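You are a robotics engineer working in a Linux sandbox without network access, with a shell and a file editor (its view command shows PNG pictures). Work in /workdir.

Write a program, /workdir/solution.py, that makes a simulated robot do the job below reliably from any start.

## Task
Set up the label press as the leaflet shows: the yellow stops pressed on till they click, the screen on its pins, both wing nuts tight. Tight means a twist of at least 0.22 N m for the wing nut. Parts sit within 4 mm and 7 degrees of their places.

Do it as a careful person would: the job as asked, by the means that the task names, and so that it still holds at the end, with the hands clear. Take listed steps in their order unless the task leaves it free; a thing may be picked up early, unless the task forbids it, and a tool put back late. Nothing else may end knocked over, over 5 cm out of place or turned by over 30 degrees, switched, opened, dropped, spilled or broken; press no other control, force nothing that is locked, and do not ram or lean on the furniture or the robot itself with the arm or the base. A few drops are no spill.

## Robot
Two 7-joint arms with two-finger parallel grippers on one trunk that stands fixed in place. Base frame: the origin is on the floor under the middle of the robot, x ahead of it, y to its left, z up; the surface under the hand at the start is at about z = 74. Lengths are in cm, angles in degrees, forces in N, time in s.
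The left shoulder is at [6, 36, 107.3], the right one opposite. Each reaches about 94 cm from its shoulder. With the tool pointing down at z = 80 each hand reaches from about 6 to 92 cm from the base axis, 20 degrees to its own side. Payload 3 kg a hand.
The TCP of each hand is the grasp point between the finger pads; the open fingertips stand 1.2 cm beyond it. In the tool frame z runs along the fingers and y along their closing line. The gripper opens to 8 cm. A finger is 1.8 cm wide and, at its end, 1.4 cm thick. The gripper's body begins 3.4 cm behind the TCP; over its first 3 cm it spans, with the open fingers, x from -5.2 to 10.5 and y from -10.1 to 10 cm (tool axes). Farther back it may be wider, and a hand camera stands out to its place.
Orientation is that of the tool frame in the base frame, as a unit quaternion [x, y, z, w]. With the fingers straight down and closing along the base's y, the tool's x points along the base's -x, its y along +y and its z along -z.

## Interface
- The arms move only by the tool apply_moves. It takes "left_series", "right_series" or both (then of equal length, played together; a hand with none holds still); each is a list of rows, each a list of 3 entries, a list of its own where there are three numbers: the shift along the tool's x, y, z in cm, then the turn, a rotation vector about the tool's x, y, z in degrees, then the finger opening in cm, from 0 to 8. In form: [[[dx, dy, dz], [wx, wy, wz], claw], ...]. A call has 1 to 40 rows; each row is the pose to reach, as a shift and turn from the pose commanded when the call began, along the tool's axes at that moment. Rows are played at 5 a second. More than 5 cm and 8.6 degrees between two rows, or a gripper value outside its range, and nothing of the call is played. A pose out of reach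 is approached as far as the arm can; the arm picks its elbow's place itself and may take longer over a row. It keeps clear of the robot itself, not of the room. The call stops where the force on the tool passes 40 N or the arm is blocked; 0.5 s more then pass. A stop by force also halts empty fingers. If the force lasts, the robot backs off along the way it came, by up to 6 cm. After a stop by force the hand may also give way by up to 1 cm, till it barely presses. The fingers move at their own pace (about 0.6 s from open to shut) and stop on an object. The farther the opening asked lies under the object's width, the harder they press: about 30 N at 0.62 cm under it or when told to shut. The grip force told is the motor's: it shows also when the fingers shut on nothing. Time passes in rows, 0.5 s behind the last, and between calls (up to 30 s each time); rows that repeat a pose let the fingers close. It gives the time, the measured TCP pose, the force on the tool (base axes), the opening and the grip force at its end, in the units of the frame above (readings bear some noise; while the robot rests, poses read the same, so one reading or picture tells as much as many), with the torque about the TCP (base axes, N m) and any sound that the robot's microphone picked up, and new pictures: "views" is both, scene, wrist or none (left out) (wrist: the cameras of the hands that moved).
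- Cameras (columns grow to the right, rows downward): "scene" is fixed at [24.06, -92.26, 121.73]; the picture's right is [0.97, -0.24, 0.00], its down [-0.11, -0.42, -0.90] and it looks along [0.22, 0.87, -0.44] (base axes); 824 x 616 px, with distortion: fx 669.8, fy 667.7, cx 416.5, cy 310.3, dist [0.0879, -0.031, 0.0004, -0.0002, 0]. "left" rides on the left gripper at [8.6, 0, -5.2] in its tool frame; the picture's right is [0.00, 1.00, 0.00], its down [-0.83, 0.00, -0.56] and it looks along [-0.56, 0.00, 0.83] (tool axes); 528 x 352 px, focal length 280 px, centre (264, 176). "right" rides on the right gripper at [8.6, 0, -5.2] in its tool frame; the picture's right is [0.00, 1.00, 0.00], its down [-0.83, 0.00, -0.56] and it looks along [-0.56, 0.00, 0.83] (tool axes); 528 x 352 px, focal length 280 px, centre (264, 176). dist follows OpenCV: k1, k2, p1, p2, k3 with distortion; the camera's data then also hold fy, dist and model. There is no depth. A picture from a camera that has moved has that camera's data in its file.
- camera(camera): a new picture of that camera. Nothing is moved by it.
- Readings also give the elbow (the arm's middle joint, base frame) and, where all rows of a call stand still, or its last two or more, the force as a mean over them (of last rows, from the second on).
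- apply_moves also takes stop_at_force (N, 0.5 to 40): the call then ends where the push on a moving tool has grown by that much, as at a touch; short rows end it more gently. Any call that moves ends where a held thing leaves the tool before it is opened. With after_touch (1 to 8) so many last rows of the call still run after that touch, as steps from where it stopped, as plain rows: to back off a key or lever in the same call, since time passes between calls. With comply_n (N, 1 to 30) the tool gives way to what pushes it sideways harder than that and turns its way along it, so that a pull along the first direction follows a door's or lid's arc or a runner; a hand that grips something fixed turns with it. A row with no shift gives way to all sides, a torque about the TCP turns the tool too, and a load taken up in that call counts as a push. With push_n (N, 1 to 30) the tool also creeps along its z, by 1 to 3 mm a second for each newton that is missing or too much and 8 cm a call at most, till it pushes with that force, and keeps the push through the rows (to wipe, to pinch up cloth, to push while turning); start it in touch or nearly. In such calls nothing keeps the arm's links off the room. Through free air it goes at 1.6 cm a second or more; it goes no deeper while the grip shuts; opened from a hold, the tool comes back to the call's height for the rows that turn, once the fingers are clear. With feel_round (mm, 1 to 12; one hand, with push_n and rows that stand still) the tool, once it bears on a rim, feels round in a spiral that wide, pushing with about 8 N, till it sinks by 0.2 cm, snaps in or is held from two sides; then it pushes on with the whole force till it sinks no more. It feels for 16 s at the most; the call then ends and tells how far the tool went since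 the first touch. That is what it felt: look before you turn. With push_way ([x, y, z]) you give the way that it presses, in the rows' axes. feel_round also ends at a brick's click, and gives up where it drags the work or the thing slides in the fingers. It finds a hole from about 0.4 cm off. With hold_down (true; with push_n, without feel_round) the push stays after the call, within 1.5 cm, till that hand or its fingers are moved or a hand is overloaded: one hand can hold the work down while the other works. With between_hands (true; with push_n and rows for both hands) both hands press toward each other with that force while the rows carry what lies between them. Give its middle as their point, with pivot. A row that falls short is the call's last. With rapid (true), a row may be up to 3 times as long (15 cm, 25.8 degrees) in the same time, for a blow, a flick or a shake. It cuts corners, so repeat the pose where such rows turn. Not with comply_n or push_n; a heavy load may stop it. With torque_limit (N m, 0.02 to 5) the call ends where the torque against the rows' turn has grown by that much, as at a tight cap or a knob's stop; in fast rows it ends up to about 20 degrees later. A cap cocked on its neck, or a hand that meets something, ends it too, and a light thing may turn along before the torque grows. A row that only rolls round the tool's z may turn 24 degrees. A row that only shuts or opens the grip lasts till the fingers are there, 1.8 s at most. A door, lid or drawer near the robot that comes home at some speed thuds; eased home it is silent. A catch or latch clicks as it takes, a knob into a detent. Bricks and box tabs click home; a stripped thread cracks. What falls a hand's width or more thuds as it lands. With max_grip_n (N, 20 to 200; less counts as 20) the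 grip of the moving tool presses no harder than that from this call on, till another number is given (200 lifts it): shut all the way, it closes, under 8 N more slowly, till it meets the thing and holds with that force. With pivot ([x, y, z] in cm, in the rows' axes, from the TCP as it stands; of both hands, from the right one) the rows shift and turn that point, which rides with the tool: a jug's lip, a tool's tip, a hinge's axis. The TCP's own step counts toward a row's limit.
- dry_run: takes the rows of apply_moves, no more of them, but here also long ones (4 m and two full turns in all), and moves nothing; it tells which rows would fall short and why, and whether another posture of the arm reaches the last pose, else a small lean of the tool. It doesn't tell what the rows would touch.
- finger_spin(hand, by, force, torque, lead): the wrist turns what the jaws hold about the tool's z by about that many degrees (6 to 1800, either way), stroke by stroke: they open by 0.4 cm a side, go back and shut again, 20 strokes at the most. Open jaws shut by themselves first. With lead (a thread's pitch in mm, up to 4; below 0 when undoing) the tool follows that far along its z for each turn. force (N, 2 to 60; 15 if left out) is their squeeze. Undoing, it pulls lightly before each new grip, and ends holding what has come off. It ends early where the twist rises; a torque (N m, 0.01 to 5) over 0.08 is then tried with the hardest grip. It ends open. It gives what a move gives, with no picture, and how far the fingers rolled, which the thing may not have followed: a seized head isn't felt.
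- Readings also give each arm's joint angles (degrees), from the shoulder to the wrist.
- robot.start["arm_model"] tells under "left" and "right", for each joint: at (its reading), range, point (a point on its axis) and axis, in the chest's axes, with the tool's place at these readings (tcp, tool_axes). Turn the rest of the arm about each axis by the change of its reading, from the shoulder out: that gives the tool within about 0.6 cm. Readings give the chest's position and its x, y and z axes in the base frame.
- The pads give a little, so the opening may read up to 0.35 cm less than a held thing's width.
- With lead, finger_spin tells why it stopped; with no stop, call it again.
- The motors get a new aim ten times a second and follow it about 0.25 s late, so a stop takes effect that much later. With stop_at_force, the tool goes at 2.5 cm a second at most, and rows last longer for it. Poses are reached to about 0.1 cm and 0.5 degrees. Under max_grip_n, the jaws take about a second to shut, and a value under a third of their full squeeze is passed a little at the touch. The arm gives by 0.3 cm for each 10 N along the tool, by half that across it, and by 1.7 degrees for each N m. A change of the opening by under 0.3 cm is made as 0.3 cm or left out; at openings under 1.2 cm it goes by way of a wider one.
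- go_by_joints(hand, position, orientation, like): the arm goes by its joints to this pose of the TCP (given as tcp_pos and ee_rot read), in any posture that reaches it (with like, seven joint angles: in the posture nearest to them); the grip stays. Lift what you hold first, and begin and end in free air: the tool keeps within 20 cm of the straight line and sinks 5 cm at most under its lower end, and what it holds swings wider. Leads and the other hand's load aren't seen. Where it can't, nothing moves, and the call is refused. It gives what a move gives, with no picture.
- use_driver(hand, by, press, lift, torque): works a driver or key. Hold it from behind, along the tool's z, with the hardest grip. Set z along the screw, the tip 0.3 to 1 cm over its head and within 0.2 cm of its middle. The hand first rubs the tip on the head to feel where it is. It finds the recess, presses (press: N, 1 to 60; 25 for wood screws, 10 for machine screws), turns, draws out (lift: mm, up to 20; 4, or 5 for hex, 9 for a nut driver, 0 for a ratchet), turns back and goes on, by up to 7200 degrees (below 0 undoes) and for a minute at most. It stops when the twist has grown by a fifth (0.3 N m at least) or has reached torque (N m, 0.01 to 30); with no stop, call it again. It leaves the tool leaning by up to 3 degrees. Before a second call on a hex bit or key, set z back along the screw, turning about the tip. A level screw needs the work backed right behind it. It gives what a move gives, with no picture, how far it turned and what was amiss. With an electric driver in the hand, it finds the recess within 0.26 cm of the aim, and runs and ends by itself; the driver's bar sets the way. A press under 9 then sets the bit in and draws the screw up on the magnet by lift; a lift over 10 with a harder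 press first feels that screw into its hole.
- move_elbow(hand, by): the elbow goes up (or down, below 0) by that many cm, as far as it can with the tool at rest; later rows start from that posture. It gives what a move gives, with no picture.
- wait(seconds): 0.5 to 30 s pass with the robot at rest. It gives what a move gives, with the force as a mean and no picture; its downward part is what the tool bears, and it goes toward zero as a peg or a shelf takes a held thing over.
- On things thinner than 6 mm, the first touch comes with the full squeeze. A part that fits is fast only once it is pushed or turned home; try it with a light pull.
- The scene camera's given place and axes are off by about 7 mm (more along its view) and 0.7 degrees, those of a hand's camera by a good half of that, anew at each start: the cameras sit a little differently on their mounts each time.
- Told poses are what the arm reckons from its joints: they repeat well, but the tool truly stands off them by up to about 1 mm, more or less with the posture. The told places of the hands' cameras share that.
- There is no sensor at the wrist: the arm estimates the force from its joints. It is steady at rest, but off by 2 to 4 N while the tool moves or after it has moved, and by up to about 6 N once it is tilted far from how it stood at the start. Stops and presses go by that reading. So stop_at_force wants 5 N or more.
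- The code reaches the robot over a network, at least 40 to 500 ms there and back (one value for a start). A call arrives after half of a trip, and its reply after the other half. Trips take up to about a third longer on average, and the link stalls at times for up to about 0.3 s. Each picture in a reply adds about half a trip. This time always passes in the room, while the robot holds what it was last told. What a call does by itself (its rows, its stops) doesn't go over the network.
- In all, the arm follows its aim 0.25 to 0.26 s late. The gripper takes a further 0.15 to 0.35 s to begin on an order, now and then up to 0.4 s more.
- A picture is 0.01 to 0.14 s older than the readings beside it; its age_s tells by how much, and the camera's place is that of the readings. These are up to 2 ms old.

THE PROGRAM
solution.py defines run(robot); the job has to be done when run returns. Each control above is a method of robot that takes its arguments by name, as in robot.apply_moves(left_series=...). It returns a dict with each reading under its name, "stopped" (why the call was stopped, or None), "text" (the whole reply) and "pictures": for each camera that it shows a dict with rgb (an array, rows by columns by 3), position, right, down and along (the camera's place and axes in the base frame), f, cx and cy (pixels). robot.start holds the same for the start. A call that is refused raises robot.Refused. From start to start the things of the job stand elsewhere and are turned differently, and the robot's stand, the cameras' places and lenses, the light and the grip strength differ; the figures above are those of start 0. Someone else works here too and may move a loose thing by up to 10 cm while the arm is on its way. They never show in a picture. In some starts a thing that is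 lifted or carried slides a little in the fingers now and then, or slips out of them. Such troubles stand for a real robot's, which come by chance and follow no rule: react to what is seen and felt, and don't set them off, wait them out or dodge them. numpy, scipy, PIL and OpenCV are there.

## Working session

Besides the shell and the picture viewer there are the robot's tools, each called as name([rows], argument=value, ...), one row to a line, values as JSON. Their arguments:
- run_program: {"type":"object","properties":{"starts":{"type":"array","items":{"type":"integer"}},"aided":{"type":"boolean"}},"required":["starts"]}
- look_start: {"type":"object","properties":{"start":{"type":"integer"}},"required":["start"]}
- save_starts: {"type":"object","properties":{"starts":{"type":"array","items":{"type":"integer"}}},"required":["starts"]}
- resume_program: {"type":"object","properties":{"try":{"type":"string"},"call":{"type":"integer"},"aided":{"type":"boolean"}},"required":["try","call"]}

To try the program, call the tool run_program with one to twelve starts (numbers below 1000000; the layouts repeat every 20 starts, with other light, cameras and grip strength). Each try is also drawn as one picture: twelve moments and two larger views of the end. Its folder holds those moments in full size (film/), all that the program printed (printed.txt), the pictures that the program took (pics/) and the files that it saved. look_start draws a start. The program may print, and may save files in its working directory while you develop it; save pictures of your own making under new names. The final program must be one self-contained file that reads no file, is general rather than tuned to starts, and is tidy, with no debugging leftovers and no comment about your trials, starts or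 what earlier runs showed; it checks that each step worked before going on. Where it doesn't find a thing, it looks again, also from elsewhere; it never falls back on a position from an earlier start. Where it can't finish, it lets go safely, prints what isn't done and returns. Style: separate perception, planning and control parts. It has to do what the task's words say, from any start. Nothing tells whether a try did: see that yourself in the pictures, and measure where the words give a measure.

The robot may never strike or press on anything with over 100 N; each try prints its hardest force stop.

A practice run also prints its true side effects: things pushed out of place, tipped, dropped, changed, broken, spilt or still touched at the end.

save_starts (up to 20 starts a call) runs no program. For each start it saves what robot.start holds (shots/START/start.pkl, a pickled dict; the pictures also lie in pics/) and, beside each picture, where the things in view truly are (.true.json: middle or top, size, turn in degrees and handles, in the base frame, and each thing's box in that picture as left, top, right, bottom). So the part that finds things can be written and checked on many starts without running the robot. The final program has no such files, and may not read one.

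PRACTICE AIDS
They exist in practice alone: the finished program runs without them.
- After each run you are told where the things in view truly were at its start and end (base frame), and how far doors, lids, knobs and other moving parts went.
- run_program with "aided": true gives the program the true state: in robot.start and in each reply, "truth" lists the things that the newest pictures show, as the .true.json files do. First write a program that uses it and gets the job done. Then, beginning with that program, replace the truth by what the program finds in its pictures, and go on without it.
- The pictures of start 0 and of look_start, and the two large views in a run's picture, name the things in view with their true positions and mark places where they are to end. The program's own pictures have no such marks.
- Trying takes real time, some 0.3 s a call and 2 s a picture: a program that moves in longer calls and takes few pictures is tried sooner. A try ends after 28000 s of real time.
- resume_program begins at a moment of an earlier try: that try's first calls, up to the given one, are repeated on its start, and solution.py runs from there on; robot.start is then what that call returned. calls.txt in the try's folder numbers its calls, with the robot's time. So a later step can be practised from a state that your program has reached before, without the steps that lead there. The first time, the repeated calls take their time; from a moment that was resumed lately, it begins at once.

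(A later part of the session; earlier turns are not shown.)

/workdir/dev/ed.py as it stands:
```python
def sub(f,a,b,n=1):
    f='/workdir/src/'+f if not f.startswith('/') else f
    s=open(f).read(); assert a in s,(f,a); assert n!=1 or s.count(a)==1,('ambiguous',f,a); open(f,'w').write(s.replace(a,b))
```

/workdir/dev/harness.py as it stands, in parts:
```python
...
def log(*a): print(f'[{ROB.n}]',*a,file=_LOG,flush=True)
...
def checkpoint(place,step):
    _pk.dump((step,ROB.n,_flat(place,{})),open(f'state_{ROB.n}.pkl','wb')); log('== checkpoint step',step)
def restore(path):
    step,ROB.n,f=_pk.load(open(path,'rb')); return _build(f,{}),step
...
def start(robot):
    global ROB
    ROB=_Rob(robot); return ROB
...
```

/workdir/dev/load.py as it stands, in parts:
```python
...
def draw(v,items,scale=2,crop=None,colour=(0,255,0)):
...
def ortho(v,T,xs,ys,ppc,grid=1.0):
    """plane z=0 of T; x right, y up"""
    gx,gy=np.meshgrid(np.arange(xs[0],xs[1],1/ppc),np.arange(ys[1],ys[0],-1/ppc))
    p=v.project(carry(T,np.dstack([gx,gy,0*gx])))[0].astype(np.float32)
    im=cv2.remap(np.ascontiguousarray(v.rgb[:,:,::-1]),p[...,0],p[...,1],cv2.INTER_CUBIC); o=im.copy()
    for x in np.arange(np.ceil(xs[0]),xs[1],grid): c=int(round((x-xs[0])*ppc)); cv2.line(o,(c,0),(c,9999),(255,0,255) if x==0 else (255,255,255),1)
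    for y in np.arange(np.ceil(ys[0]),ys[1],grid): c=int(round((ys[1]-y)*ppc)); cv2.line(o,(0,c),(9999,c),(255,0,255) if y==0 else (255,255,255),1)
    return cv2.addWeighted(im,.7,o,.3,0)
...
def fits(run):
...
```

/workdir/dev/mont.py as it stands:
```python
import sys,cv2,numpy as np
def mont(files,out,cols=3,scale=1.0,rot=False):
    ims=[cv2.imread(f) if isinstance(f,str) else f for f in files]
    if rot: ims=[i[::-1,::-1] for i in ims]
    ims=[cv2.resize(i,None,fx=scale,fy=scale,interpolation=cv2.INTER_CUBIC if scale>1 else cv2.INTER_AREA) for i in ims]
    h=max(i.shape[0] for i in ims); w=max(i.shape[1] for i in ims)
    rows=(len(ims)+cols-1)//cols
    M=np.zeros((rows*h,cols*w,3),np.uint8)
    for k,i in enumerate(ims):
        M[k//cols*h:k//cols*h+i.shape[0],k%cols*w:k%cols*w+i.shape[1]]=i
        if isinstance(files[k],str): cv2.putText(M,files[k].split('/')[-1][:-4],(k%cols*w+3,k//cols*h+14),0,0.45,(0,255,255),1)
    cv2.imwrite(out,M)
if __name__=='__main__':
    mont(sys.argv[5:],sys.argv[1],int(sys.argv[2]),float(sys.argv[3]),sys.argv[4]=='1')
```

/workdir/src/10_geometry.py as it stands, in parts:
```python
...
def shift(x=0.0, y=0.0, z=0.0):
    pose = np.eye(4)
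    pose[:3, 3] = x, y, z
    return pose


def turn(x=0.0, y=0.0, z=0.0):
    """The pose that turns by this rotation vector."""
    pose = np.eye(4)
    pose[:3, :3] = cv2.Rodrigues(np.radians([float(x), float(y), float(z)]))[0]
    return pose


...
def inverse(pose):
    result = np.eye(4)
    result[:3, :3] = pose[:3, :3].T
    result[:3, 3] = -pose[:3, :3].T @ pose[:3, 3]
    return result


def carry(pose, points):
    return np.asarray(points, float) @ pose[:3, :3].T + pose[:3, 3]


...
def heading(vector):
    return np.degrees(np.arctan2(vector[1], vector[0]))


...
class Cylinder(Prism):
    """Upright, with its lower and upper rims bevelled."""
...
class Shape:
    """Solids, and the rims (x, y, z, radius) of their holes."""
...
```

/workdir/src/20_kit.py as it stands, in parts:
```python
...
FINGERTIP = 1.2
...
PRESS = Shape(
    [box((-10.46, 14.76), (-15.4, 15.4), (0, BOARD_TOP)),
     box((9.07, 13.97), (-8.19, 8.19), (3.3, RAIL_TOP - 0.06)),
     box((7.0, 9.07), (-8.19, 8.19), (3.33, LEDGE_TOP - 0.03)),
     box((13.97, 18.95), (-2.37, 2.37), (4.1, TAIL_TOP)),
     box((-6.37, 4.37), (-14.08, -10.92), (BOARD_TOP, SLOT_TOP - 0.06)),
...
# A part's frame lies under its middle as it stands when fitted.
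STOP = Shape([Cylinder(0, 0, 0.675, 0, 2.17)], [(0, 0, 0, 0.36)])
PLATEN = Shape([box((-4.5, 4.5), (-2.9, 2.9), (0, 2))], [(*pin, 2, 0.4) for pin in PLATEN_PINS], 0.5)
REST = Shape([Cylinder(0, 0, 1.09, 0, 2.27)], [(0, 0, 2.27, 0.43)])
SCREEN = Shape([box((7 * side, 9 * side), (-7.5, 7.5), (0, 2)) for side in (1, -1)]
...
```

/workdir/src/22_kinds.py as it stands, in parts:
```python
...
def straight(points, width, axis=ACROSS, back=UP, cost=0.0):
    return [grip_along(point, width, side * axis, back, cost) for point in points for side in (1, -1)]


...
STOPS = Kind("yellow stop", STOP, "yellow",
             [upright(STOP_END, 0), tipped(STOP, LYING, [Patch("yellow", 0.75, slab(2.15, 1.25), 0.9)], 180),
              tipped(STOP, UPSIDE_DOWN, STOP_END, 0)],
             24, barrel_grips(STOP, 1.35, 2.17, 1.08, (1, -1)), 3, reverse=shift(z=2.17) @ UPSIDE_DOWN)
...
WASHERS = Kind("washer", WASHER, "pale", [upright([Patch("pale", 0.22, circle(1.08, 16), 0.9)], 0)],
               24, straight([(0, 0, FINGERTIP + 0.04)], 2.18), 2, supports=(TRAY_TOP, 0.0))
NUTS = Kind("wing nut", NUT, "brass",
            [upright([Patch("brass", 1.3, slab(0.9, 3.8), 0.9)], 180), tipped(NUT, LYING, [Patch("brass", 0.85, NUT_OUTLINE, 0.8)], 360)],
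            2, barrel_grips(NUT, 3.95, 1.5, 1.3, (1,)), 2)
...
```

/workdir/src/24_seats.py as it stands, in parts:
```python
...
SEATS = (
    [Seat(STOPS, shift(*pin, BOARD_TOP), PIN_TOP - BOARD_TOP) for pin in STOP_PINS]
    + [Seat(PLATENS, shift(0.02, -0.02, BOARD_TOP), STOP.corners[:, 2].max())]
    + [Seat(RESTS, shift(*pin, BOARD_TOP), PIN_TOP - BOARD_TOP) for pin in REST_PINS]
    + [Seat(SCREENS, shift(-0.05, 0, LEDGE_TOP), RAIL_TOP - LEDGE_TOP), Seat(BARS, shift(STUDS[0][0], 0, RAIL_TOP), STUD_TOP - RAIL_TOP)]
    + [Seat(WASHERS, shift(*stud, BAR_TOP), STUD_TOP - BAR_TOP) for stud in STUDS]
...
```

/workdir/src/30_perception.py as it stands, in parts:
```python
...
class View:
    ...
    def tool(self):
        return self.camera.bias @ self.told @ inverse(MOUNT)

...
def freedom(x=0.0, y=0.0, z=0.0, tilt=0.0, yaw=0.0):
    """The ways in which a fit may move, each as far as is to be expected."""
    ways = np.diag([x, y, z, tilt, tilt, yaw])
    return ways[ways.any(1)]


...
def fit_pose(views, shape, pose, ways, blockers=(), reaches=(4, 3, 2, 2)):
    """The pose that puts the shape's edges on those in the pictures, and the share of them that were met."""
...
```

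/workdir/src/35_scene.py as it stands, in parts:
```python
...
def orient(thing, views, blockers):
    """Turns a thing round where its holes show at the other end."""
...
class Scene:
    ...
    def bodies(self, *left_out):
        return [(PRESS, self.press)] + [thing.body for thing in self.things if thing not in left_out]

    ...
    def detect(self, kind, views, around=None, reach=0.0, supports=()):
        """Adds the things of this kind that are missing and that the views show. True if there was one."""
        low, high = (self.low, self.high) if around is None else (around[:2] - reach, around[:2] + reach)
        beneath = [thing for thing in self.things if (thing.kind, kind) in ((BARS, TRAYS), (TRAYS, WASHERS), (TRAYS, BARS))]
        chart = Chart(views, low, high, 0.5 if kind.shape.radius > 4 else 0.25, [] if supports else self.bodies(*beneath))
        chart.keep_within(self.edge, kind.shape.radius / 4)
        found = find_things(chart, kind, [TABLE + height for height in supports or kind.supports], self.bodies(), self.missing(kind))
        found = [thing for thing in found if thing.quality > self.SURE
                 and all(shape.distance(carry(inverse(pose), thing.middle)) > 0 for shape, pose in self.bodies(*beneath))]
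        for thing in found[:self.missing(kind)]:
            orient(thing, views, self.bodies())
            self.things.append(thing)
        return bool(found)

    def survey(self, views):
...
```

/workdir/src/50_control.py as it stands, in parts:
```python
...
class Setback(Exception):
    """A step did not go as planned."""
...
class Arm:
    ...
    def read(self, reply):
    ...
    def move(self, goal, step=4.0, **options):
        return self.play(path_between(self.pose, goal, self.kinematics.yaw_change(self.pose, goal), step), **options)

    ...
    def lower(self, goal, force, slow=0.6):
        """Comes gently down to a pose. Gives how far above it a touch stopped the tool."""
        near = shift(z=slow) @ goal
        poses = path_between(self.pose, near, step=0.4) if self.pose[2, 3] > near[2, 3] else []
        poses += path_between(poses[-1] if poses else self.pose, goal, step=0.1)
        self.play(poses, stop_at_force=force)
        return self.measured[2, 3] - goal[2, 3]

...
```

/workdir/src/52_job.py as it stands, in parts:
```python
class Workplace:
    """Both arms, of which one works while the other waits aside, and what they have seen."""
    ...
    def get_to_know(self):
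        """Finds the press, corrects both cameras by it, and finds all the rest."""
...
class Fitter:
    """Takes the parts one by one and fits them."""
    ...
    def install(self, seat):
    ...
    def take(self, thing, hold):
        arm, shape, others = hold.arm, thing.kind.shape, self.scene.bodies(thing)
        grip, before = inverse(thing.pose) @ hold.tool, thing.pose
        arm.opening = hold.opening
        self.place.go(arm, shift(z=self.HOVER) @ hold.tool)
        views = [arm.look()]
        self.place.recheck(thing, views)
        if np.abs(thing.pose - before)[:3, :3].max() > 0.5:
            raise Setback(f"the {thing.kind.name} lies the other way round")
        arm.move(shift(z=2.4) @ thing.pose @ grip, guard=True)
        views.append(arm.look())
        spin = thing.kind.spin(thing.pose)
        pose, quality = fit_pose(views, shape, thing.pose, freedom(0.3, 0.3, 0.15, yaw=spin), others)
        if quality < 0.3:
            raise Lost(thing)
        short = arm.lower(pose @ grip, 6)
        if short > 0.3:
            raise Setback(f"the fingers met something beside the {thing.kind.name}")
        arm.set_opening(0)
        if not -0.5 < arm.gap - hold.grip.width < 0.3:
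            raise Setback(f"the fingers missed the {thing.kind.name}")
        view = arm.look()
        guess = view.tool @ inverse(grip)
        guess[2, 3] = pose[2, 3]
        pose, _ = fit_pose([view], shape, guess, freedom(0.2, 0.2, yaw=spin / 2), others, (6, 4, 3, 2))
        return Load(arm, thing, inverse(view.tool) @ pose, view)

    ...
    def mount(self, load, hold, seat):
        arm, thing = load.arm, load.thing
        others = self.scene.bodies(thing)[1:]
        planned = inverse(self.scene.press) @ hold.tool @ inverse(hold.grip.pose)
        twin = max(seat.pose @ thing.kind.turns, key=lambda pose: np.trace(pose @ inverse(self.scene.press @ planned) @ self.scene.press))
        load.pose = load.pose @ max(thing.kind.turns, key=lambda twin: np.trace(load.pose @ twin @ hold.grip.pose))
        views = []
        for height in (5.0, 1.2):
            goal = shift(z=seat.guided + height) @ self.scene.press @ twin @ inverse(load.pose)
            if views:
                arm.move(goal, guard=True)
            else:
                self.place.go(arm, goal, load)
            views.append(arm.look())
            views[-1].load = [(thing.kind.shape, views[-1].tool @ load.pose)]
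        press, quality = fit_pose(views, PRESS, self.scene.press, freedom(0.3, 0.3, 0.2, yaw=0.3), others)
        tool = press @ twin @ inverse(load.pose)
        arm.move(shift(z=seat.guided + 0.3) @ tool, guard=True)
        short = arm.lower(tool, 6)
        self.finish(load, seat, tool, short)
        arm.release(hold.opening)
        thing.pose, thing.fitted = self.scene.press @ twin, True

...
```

```bash
cd /workdir && python3 - <<'E'
exec(open('/workdir/dev/ed.py').read())
sub('20_kit.py','STOP = Shape([Cylinder(0, 0, 0.675, 0, 2.17)], [(0, 0, 0, 0.36)])','STOP = Shape([Cylinder(0, 0, 0.68, 0, 2.17, (0, 0.11))], [(0, 0, 0, 0.36)], 0.2)')
sub('20_kit.py','REST = Shape([Cylinder(0, 0, 1.09, 0, 2.27)], [(0, 0, 2.27, 0.43)])','REST = Shape([Cylinder(0, 0, 1.09, 0, 2.3, (0.12, 0.16))], [(0, 0, 2.3, 0.43)])')
sub('22_kinds.py','24, straight([(0, 0, FINGERTIP + 0.04)], 2.18), 2,','4, straight([(0, 0, FINGERTIP + 0.04)], 2.18), 2,')
sub('35_scene.py','''            orient(thing, views, self.bodies())
''','''            orient(thing, views, self.bodies())
            if kind is WASHERS and beneath:
                thing.pose[:3, :3] = beneath[0].pose[:3, :3]
''')
sub('52_job.py','''        short = arm.lower(pose @ grip, 6)
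        if short > 0.3:
''','''        feel = 0.25 * (thing.kind is WASHERS)
        short = arm.lower(shift(z=-feel) @ pose @ grip, 5) - feel
        if short > 0.3:
''')
sub('52_job.py','''        guess = view.tool @ inverse(grip)
        guess[2, 3] = pose[2, 3]
        pose, _ = fit_pose([view], shape, guess, freedom(0.2, 0.2, yaw=spin / 2), others, (6, 4, 3, 2))
''','''        miss = carry(inverse(view.tool) @ pose @ grip, (0, 0, 0))
        guess = view.tool @ shift(miss[0], 0, miss[2]) @ inverse(grip)
        pose, _ = fit_pose([view], shape, guess, freedom(0.2, 0.2, yaw=spin / 2), others, (6, 4, 3, 2))
        log('  fit-guess',carry(inverse(view.tool),pose[:3,3])-carry(inverse(view.tool),guess[:3,3]),round(_,2))
        if not spin:
            pose = guess
''')
sub('52_job.py','''        short = arm.lower(tool, 6)
''','''        log('  aim miss',arm.measured[:2,3]-tool[:2,3])
        arm.pose = arm.measured.copy()
        arm.move(shift(z=seat.guided + 0.25) @ tool)
        log('  aim miss',arm.measured[:2,3]-tool[:2,3])
        short = arm.lower(tool, 10)
''')
E
cat > dev/x_run.py <<'E'
def _finish(self,load,seat,tool,short):
    arm=load.arm
    if seat.kind is STOPS:
        arm.lower(shift(z=-1.2)@tool,26,3)
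    if seat.kind is NUTS:
        self.place.load=(load,tool); checkpoint(self.place,99)
        raise Setback('nut')
Fitter.finish=_finish
def run(robot):
    robot=start(robot)
    if _os.path.exists('/workdir/dev/resume.txt'): place,first=restore(open('/workdir/dev/resume.txt').read().strip())
    else: place=Workplace(robot); place.get_to_know(); first=0
    f=Fitter(place)
    for i,seat in list(enumerate(SEATS[:11]))[first:]:
        checkpoint(place,i)
        try: f.install(seat)
        except Setback as e: log('FAILED',e); break
E
rm dev/resume.txt; python3 dev/build.py dev/harness.py dev/x_run.py
```

```text
(no output)
```

run_program(starts=[1,6], aided=true)

```text
start 1: the program ran to its end; ended at 628 s after 319 calls; force stops 0; side effects: press nut is still touched; picture: runs/017_start1/film.png
truly, at the start (base frame, cm): white platen middle [71.8, 43.0, 75.0], turned -44.0 degrees; rubber screen rest middle [43.3, -3.4, 75.1], turned -133.0 degrees; rubber screen rest middle [53.3, -24.1, 75.1], turned -176.0 degrees; printing screen middle [70.0, 24.0, 75.0], turned -1.0 degrees; clamp bar middle [67.9, -26.2, 75.5], turned -86.0 degrees; thick washer middle [67.1, -37.5, 75.3], turned -86.0 degrees; counterweight middle [53.5, 17.7, 74.6], turned -113.0 degrees; thick washer middle [67.5, -42.9, 75.3], turned -86.0 degrees; counterweight middle [57.7, 44.4, 74.6], turned -177.0 degrees; squeegee middle [69.2, -55.5, 77.0], turned 178.0 degrees; ink pot middle [54.3, 25.6, 76.8], turned -98.0 degrees; yellow lay stop middle [45.2, -33.5, 74.7], turned -156.0 degrees; yellow lay stop middle [44.3, -17.1, 74.7], turned 33.0 degrees; yellow lay stop middle [42.8, -26.8, 74.7], turned -58.0 degrees; wing nut middle [77.2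, -22.9, 74.7], turned 178.0 degrees; wing nut middle [44.8, -46.7, 74.7], turned 53.0 degrees
truly, at the end (base frame, cm): white platen middle [57.0, -3.1, 76.5], turned -90.0 degrees; rubber screen rest middle [49.0, 2.0, 76.6], turned -134.0 degrees; rubber screen rest middle [49.0, -8.0, 76.6], turned -178.0 degrees; printing screen middle [57.0, -3.0, 78.8], turned -90.0 degrees; clamp bar middle [67.1, -3.0, 80.1], turned 90.0 degrees; thick washer middle [67.0, 2.0, 80.5], turned 1.0 degrees; counterweight middle [53.5, 17.7, 74.6], turned -113.0 degrees; thick washer middle [67.0, -8.0, 80.5], turned 1.0 degrees; counterweight middle [57.7, 44.4, 74.6], turned -177.0 degrees; squeegee middle [69.2, -55.5, 77.0], turned 178.0 degrees; ink pot middle [54.3, 25.6, 76.8], turned -98.0 degrees; wing nut middle [77.2, -22.9, 74.7], turned 178.0 degrees; wing nut middle [67.0, 2.0, 82.2], turned -91.0 degrees; hinged press rail middle [68.6, -3.0, 78.5], turned to -0.0 degrees (shut 0.0, open 35.0); label press leaflet middle [92.9, 2.5, 87.3], turned -97.0 degrees; ribbed rest middle [68.1, -31.8, 74.6], turned -86.0 degrees
truly, parts that move: hinged press rail turns from 0 (shut) to 35 (open) degrees: -0 at the start, -0 to -0 on the way, -0 at the end

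start 6: the program ran to its end; ended at 426 s after 188 calls; force stops 0; side effects: press platen is still touched; picture: runs/017_start6/film.png
truly, at the start (base frame, cm): white platen middle [79.9, 53.8, 75.0], turned -79.0 degrees; rubber screen rest middle [63.7, -13.1, 75.1], turned 111.0 degrees; rubber screen rest middle [48.4, -34.0, 75.1], turned 174.0 degrees; printing screen middle [63.6, 36.0, 75.0], turned -13.0 degrees; clamp bar middle [72.2, -20.9, 75.5], turned -79.0 degrees; thick washer middle [72.8, -32.1, 75.3], turned -79.0 degrees; counterweight middle [43.0, 17.0, 74.6], turned 141.0 degrees; thick washer middle [73.8, -37.4, 75.3], turned -79.0 degrees; counterweight middle [49.1, 30.4, 74.6], turned -104.0 degrees; squeegee middle [58.6, -44.2, 77.0], turned 36.0 degrees; ink pot middle [44.7, 43.4, 76.8], turned 168.0 degrees; yellow lay stop middle [52.6, -18.6, 74.7], turned 14.0 degrees; yellow lay stop middle [47.2, -15.1, 74.7], turned 16.0 degrees; yellow lay stop middle [55.1, -13.6, 74.7], turned 45.0 degrees; wing nut middle [62.9, -19.6, 74.7], turned 97.0 degrees; wing nut middle [48.1, -38.0, 74.7], turned 1.0 degrees
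truly, at the end (base frame, cm): white platen middle [85.3, 51.5, 75.0], turned -82.0 degrees; rubber screen rest middle [63.7, -13.1, 75.1], turned 111.0 degrees; rubber screen rest middle [48.4, -34.0, 75.1], turned 174.0 degrees; printing screen middle [63.6, 36.0, 75.0], turned -13.0 degrees; clamp bar middle [72.2, -20.9, 75.5], turned -79.0 degrees; thick washer middle [72.8, -32.1, 75.3], turned -79.0 degrees; counterweight middle [43.0, 17.0, 74.6], turned 141.0 degrees; thick washer middle [73.8, -37.4, 75.3], turned -79.0 degrees; counterweight middle [49.1, 30.4, 74.6], turned -104.0 degrees; squeegee middle [58.6, -44.2, 77.0], turned 36.0 degrees; ink pot middle [44.7, 43.4, 76.8], turned 168.0 degrees; yellow lay stop middle [54.0, 10.7, 76.7], turned -69.0 degrees; yellow lay stop middle [51.7, 7.0, 76.6], turned 152.0 degrees; yellow lay stop middle [60.0, 10.7, 76.6], turned -11.0 degrees; wing nut middle [62.9, -19.6, 74.7], turned 97.0 degrees; wing nut middle [48.1, -38.0, 74.7], turned 1.0 degrees
```

```bash
cd /workdir && for r in runs/017*; do echo $r; grep -v "set_opening\|recheck\|in hand" $r/dev.txt | sed -E 's/ F \[.*//; s/plan (.*) (left|right) .*->.* c[0-9]+/P \1 \2/; s/lower short/L/; s/ +/ /g; s/^\[[0-9]+\]//' | tr '\n' ';' | sed 's/== checkpoint/\n/g' | cut -c1-700; done
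```

```text
runs/017_start1
 
 step 0; P yellow stop left ; L -0.03 miss [-0. -0.02]; fit-guess [0.03 0.01 0.04] 0.63; L 0.15 miss [-0.09 -0.01]; P yellow stop left FINAL; L 0.05 miss [ 0.01 -0.02]; fit-guess [-0.07 0.02 -0. ] 0.68; aim miss [ 0.04 -0.04]; aim miss [ 0.04 -0.02]; L 0.86 miss [0.04 0. ]; ! apply_moves None snap; L 0.98 miss [ 0.1 -0.07]; play left FELL SHORT at [59.9 0.7 79.3] yaw -45 pitch -1 goal [60.1 0.6 80.3] yaw -45 pitch -1 6 joints [ 24. 40. 9. 105. -10. 36. -5.] [ 33. 40. 0. 105. 0. 35. -12.]; 
 step 1; P yellow stop left ; L -0.01 miss [0.01 0.03]; fit-guess [-0.06 -0.03 0.04] 0.32; L 0.03 miss [ 0.05 -0.03]; P yellow stop left FINAL; L -0.02 miss [ 0.01 -0.03]; fit-guess [-0.17 0.03 0. ] 0.43; aim miss [-0.09 0.04]; aim miss [ 0.06 -0.08]; L 0.03 miss [ 0.1 -0.02]; ! apply_moves None snap; L 0.89 miss [ 0.13 -0.02]; play left FELL SHORT at [54.2 0.6 79.3] yaw -30 pitch 0 goal [54.2 0.6 80.2] yaw -30 pitch 0 6 joints [ 35. 34. 1. 116. -1. 31. 7.] [ 36. 34. -0. 116. 0. 31. 6.]; 
 step 2; P yellow stop left ; L -0.06 miss [ 0.05 -0.03]; fit-guess [ 0.06 -0.01 0. ] 0.95; L 0.13 miss [-0.01 -0. ]; P yellow stop right ; L 0.04 miss [ 0.07 -0.05]; fit-guess [-0.04 -0.02 0.03] 0.33; L -0.03 miss [-0.04 0.04]; P yellow stop right FINAL; L -0.04 miss [0.03 0.02]; fit-guess [-0.12 0.03 -0. ] 0.62; aim miss [-0.03 -0.05]; aim miss [-0.02 0.02]; L -0.00 miss [0.03 0.02]; ! apply_moves None snap; L 0.87 miss [0.12 0.04]; play right FELL SHORT at [51.8 -3. 79.2] yaw 0 pitch 0 goal [51.9 -3. 80.1] yaw 0 pitch -0 6 joints [ 60. 33. -23. 122. 25. 30. 18.] [ 36. 30. 0. 123. 0. 27. 35.]; 
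 step 3; P platen left FINAL; L 0.02 miss [-0.03 0. ]; fit-guess [-0.02 0. 0. ] 0.93; aim miss [-0.05 0.1 ]; aim miss [-0.02 -0.06]; L 0.02 miss [ 0.03 -0.01]; 
 step 4; P rubber rest left FINAL; L -0.04 miss [ 0.06 -0.03]; fit-guess [-0.04 0.02 -0. ] 0.29; aim miss [-0.04 0.01]; aim miss [0.06 0.01]; L -0.00 miss [-0. 0.01]; 
 step 5; P rubber rest left FINAL; L -0.00 miss [ 0. -0.09]; fit-guess [-0.11 0.02 -0. ] 0.35; aim miss [0.04 0.06]; aim miss [0.03 0.04]; L 0.92 miss [ 0.03 -0.02]; 
 step 6; P screen left FINAL; L -0.03 miss [-0.02 0.03]; fit-guess [ 0. -0. 0.] 0.7; aim miss [0.05 0.06]; aim miss [ 0.02 -0.02]; L -0.00 miss [0.03 0.03]; 
 step 7; P clamp bar right FINAL; L 0.01 miss [-0.01 -0.03]; fit-guess [0.01 0.01 0. ] 0.76; aim miss [-0.03 -0.03]; aim miss [-0.03 0.05]; L -0.01 miss [-0.02 0.03]; 
 step 8; P washer right FINAL; L 0.18 miss [-0.09 0.04]; fit-guess [-0.12 0.04 0. ] 0.68; aim miss [0.06 0.02]; aim miss [0.03 0.01]; L 0.00 miss [-0.04 0.01]; 
 step 9; P washer right FINAL; L 0.17 miss [0.03 0.04]; fit-guess [-0.09 0.03 -0. ] 0.65; aim miss [0.04 0.03]; aim miss [-0.03 -0.04]; L 0.01 miss [-0.01 0.01]; 
 step 10; P wing nut right ; L -0.01 miss [ 0. -0.02]; fit-guess [-0.33 -0.02 0.2 ] 0.73; L -0.08 miss [0.02 0.01]; P wing nut right FINAL; L -0.02 miss [-0.09 -0.03]; fit-guess [-0.1 0.02 0. ] 0.56; aim miss [-0.06 -0.03]; aim miss [0.02 0.03]; L 0.44 miss [0.05 0.04]; 
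 step 99; FAILED nut;
runs/017_start6
 
 step 0; P yellow stop left ; L -0.07 miss [ 0.05 -0.06]; fit-guess [-0.05 0.03 0. ] 0.78; L 0.23 miss [-0.06 0.05]; P yellow stop right ; L -0.01 miss [-0.01 0. ]; fit-guess [-0.02 0.08 0.01] 0.65; L -0.05 miss [-0.02 -0.02]; P yellow stop right FINAL; L -0.02 miss [ 0.03 -0.03]; fit-guess [-0.05 0.01 0. ] 0.75; aim miss [ 0.08 -0.02]; aim miss [-0.02 0.06]; L 0.11 miss [-0.02 0.05]; ! apply_moves None snap; L 1.17 miss [0.01 0.04]; play right FELL SHORT at [59.8 10.8 79.2] yaw -45 pitch -0 goal [59.9 10.8 80.4] yaw -45 pitch -0 6 joints [ 73. 61. -42. 82. 45. 55. 64.] [41. 50. -0. 85. -0. 45. 86.]; 
 step 1; P yellow stop right ; L 0.05 miss [ 0.04 -0.02]; fit-guess [0.01 0.01 0. ] 0.73; L 0.04 miss [-0.03 -0.01]; P yellow stop left ; L 0.01 miss [-0.05 0.04]; fit-guess [-0. 0.06 0. ] 0.46; L 0.05 miss [-0.04 -0.03]; P yellow stop left FINAL; L -0.09 miss [-0.01 0.1 ]; fit-guess [ 0.12 0.01 -0. ] 0.62; aim miss [-0. 0.05]; aim miss [0.03 0.05]; L 1.17 miss [0.02 0.04]; L 1.57 miss [ 0.23 -0.17]; 
 step 2; P yellow stop right ; L 0.00 miss [ 0.06 -0.04]; fit-guess [ 0.01 -0.01 0.01] 0.78; L 0.11 miss [-0.03 0.02]; P yellow stop right FINAL; L -0.00 miss [-0.04 -0.03]; fit-guess [-0.04 0.01 0. ] 0.75; aim miss [-0. 0.03]; aim miss [-0.01 0.08]; L 0.04 miss [-0.01 0.04]; ! apply_moves stopped in row 15 (right hand): the force on the tool changed by as much as was asked; the commanded pose now lies on the row's li snap; L 1.10 miss [0.03 0.01]; 
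 step 3; P platen left FINAL; L 1.34 miss [0.03 0.05]; take SETBACK the fingers met something beside the platen; FAILED the fingers met something beside the platen;
```

```bash
cd /workdir && grep -n "step 1" -A28 runs/017_start6/dev.txt | tail -14 | cut -c1-150; tail -8 runs/017_start6/dev.txt | cut -c1-150; cat > /tmp/f1.py <<'E'
exec(open('/workdir/dev/load.py').read())
F=fits(sys.argv[1]); ims=[]; lo,hi=map(int,sys.argv[2:4])
for f in F:
    if lo<=f['n']<=hi and (f['name']=='PRESS' or len(f['views'])==2 or f['views'][0].opening<f['shape'].radius*1.1 or len(sys.argv)>4): 
        print(f['n'],f['name'],len(f['views']),f['pose'][:3,3],round(f['q'],2))
        for v in f['views']:
            if f['name']=='PRESS': im=draw(v,[(PRESS,f['pose'])]+v.load,2); ims.append(im[0:400,330:730])
            else: ims.append(draw(v,[(f['shape'],f['pose'])],4 if f['shape'].radius<3 else 1.5,400))
mont(ims[-10:],'/tmp/a.png',5,0.8)
E
python3 /tmp/f1.py 017_start6 128 142
```

```text
44-[129] lower short 0.05 miss [-0.04 -0.03] F [-1.4 -1.9  1.2]
45-[131] plan yellow stop left [ 46.9 -24.8  75.9] yaw 0 pitch -0 c0 -> [53.9 10.8 77.4] yaw -30 pitch 0 c1 FINAL
46-[133] recheck yellow stop q 0.78 cert 9.2 [ 46.98 -24.77  75.09] [47.1, -24.8, 75.1]
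47-[136] lower short -0.09 miss [-0.01  0.1 ] F [ 0.  -0.2 -0.1]
48-[137] set_opening 0.0 gap 1.28 grip 35.8
49-[138]   fit-guess [ 0.12  0.01 -0.  ] 0.62
50-[138] take in hand off nominal [] [-0.02  0.   -0.05]
51-[143]   aim miss [-0.    0.05]
52-[144]   aim miss [0.03 0.05]
53-[145] lower short 1.17 miss [0.02 0.04] F [ 0.4 -0.8  1. ]
54-[146] lower short 1.57 miss [ 0.23 -0.17] F [ 3.2  0.5 -1.8]
55-[148] == checkpoint step 2
56-[150] recheck yellow stop q 0.92 cert 2.5 [ 47.16 -15.14  74.68] [47.2, -15.1, 74.7]
57-[150] plan yellow stop right [ 47.4 -15.8  75.6] yaw -73 pitch 52 c3 -> [ 46.5 -15.7  75.9] yaw 60 pitch -33 c3 
[179]   ! apply_moves stopped in row 15 (right hand): the force on the tool changed by as much as was asked; the commanded pose now lies on the row's 
[179] lower short 1.10 miss [0.03 0.01] F [1.6 0.3 1. ]
[181] == checkpoint step 3
[181] plan platen left [79.8 53.8 75.9] yaw 11 pitch 0 c0 -> [56.9  7.1 77.4] yaw 0 pitch 0 c1 FINAL
[185] recheck platen q 1.00 cert 0.0 [79.82 53.83 75.  ] [79.9, 53.8, 75.0]
[188] lower short 1.34 miss [0.03 0.05] F [2.5 0.9 2.6]
[188] take SETBACK the fingers met something beside the platen
[188] FAILED the fingers met something beside the platen
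135 STOP 2 [ 46.897 -24.774  74.119] 0.76
138 STOP 1 [ 46.785 -24.677  74.119] 0.62
142 PRESS 2 [56.909  7.068 74.006] 0.9
```

View /tmp/a.png

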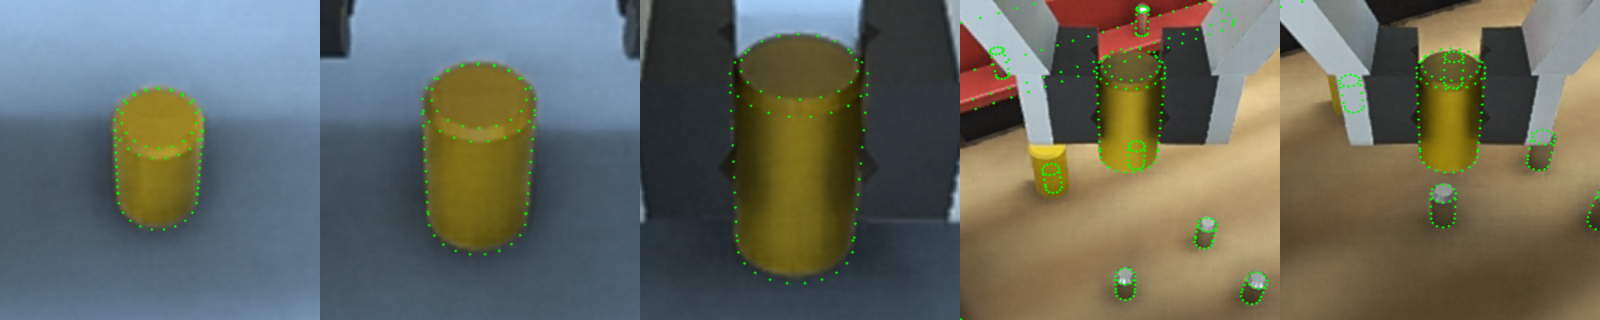

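```bash
cd /workdir && cat > /tmp/f3.py <<'E'
exec(open('/workdir/dev/load.py').read())
ims=[]
for run in ('017_start1','017_start6'):
  for f in fits(run):
    if f['name']=='STOP' and len(f['views'])==2 and abs(f['pose'][2,2])<.5:
        v=f['views'][1]; T=f['pose']; eye=carry(inverse(T),v.pose[:3,3]); a=heading(eye)
        if abs(eye[2]-1.08)<4.5:
            im=ortho(v,T@turn(z=a+90)@turn(x=90),(-1.1,1.1),(-.4,2.6),110,0.5); ims.append(im); print(f['n'],eye)
mont(ims[:6],'/tmp/a.png',6,1)
E
python3 /tmp/f3.py
```

```text
65 [13.465  0.29   0.857]
135 [-8.598 -8.623  1.209]
156 [-14.388  -0.044   0.919]
```

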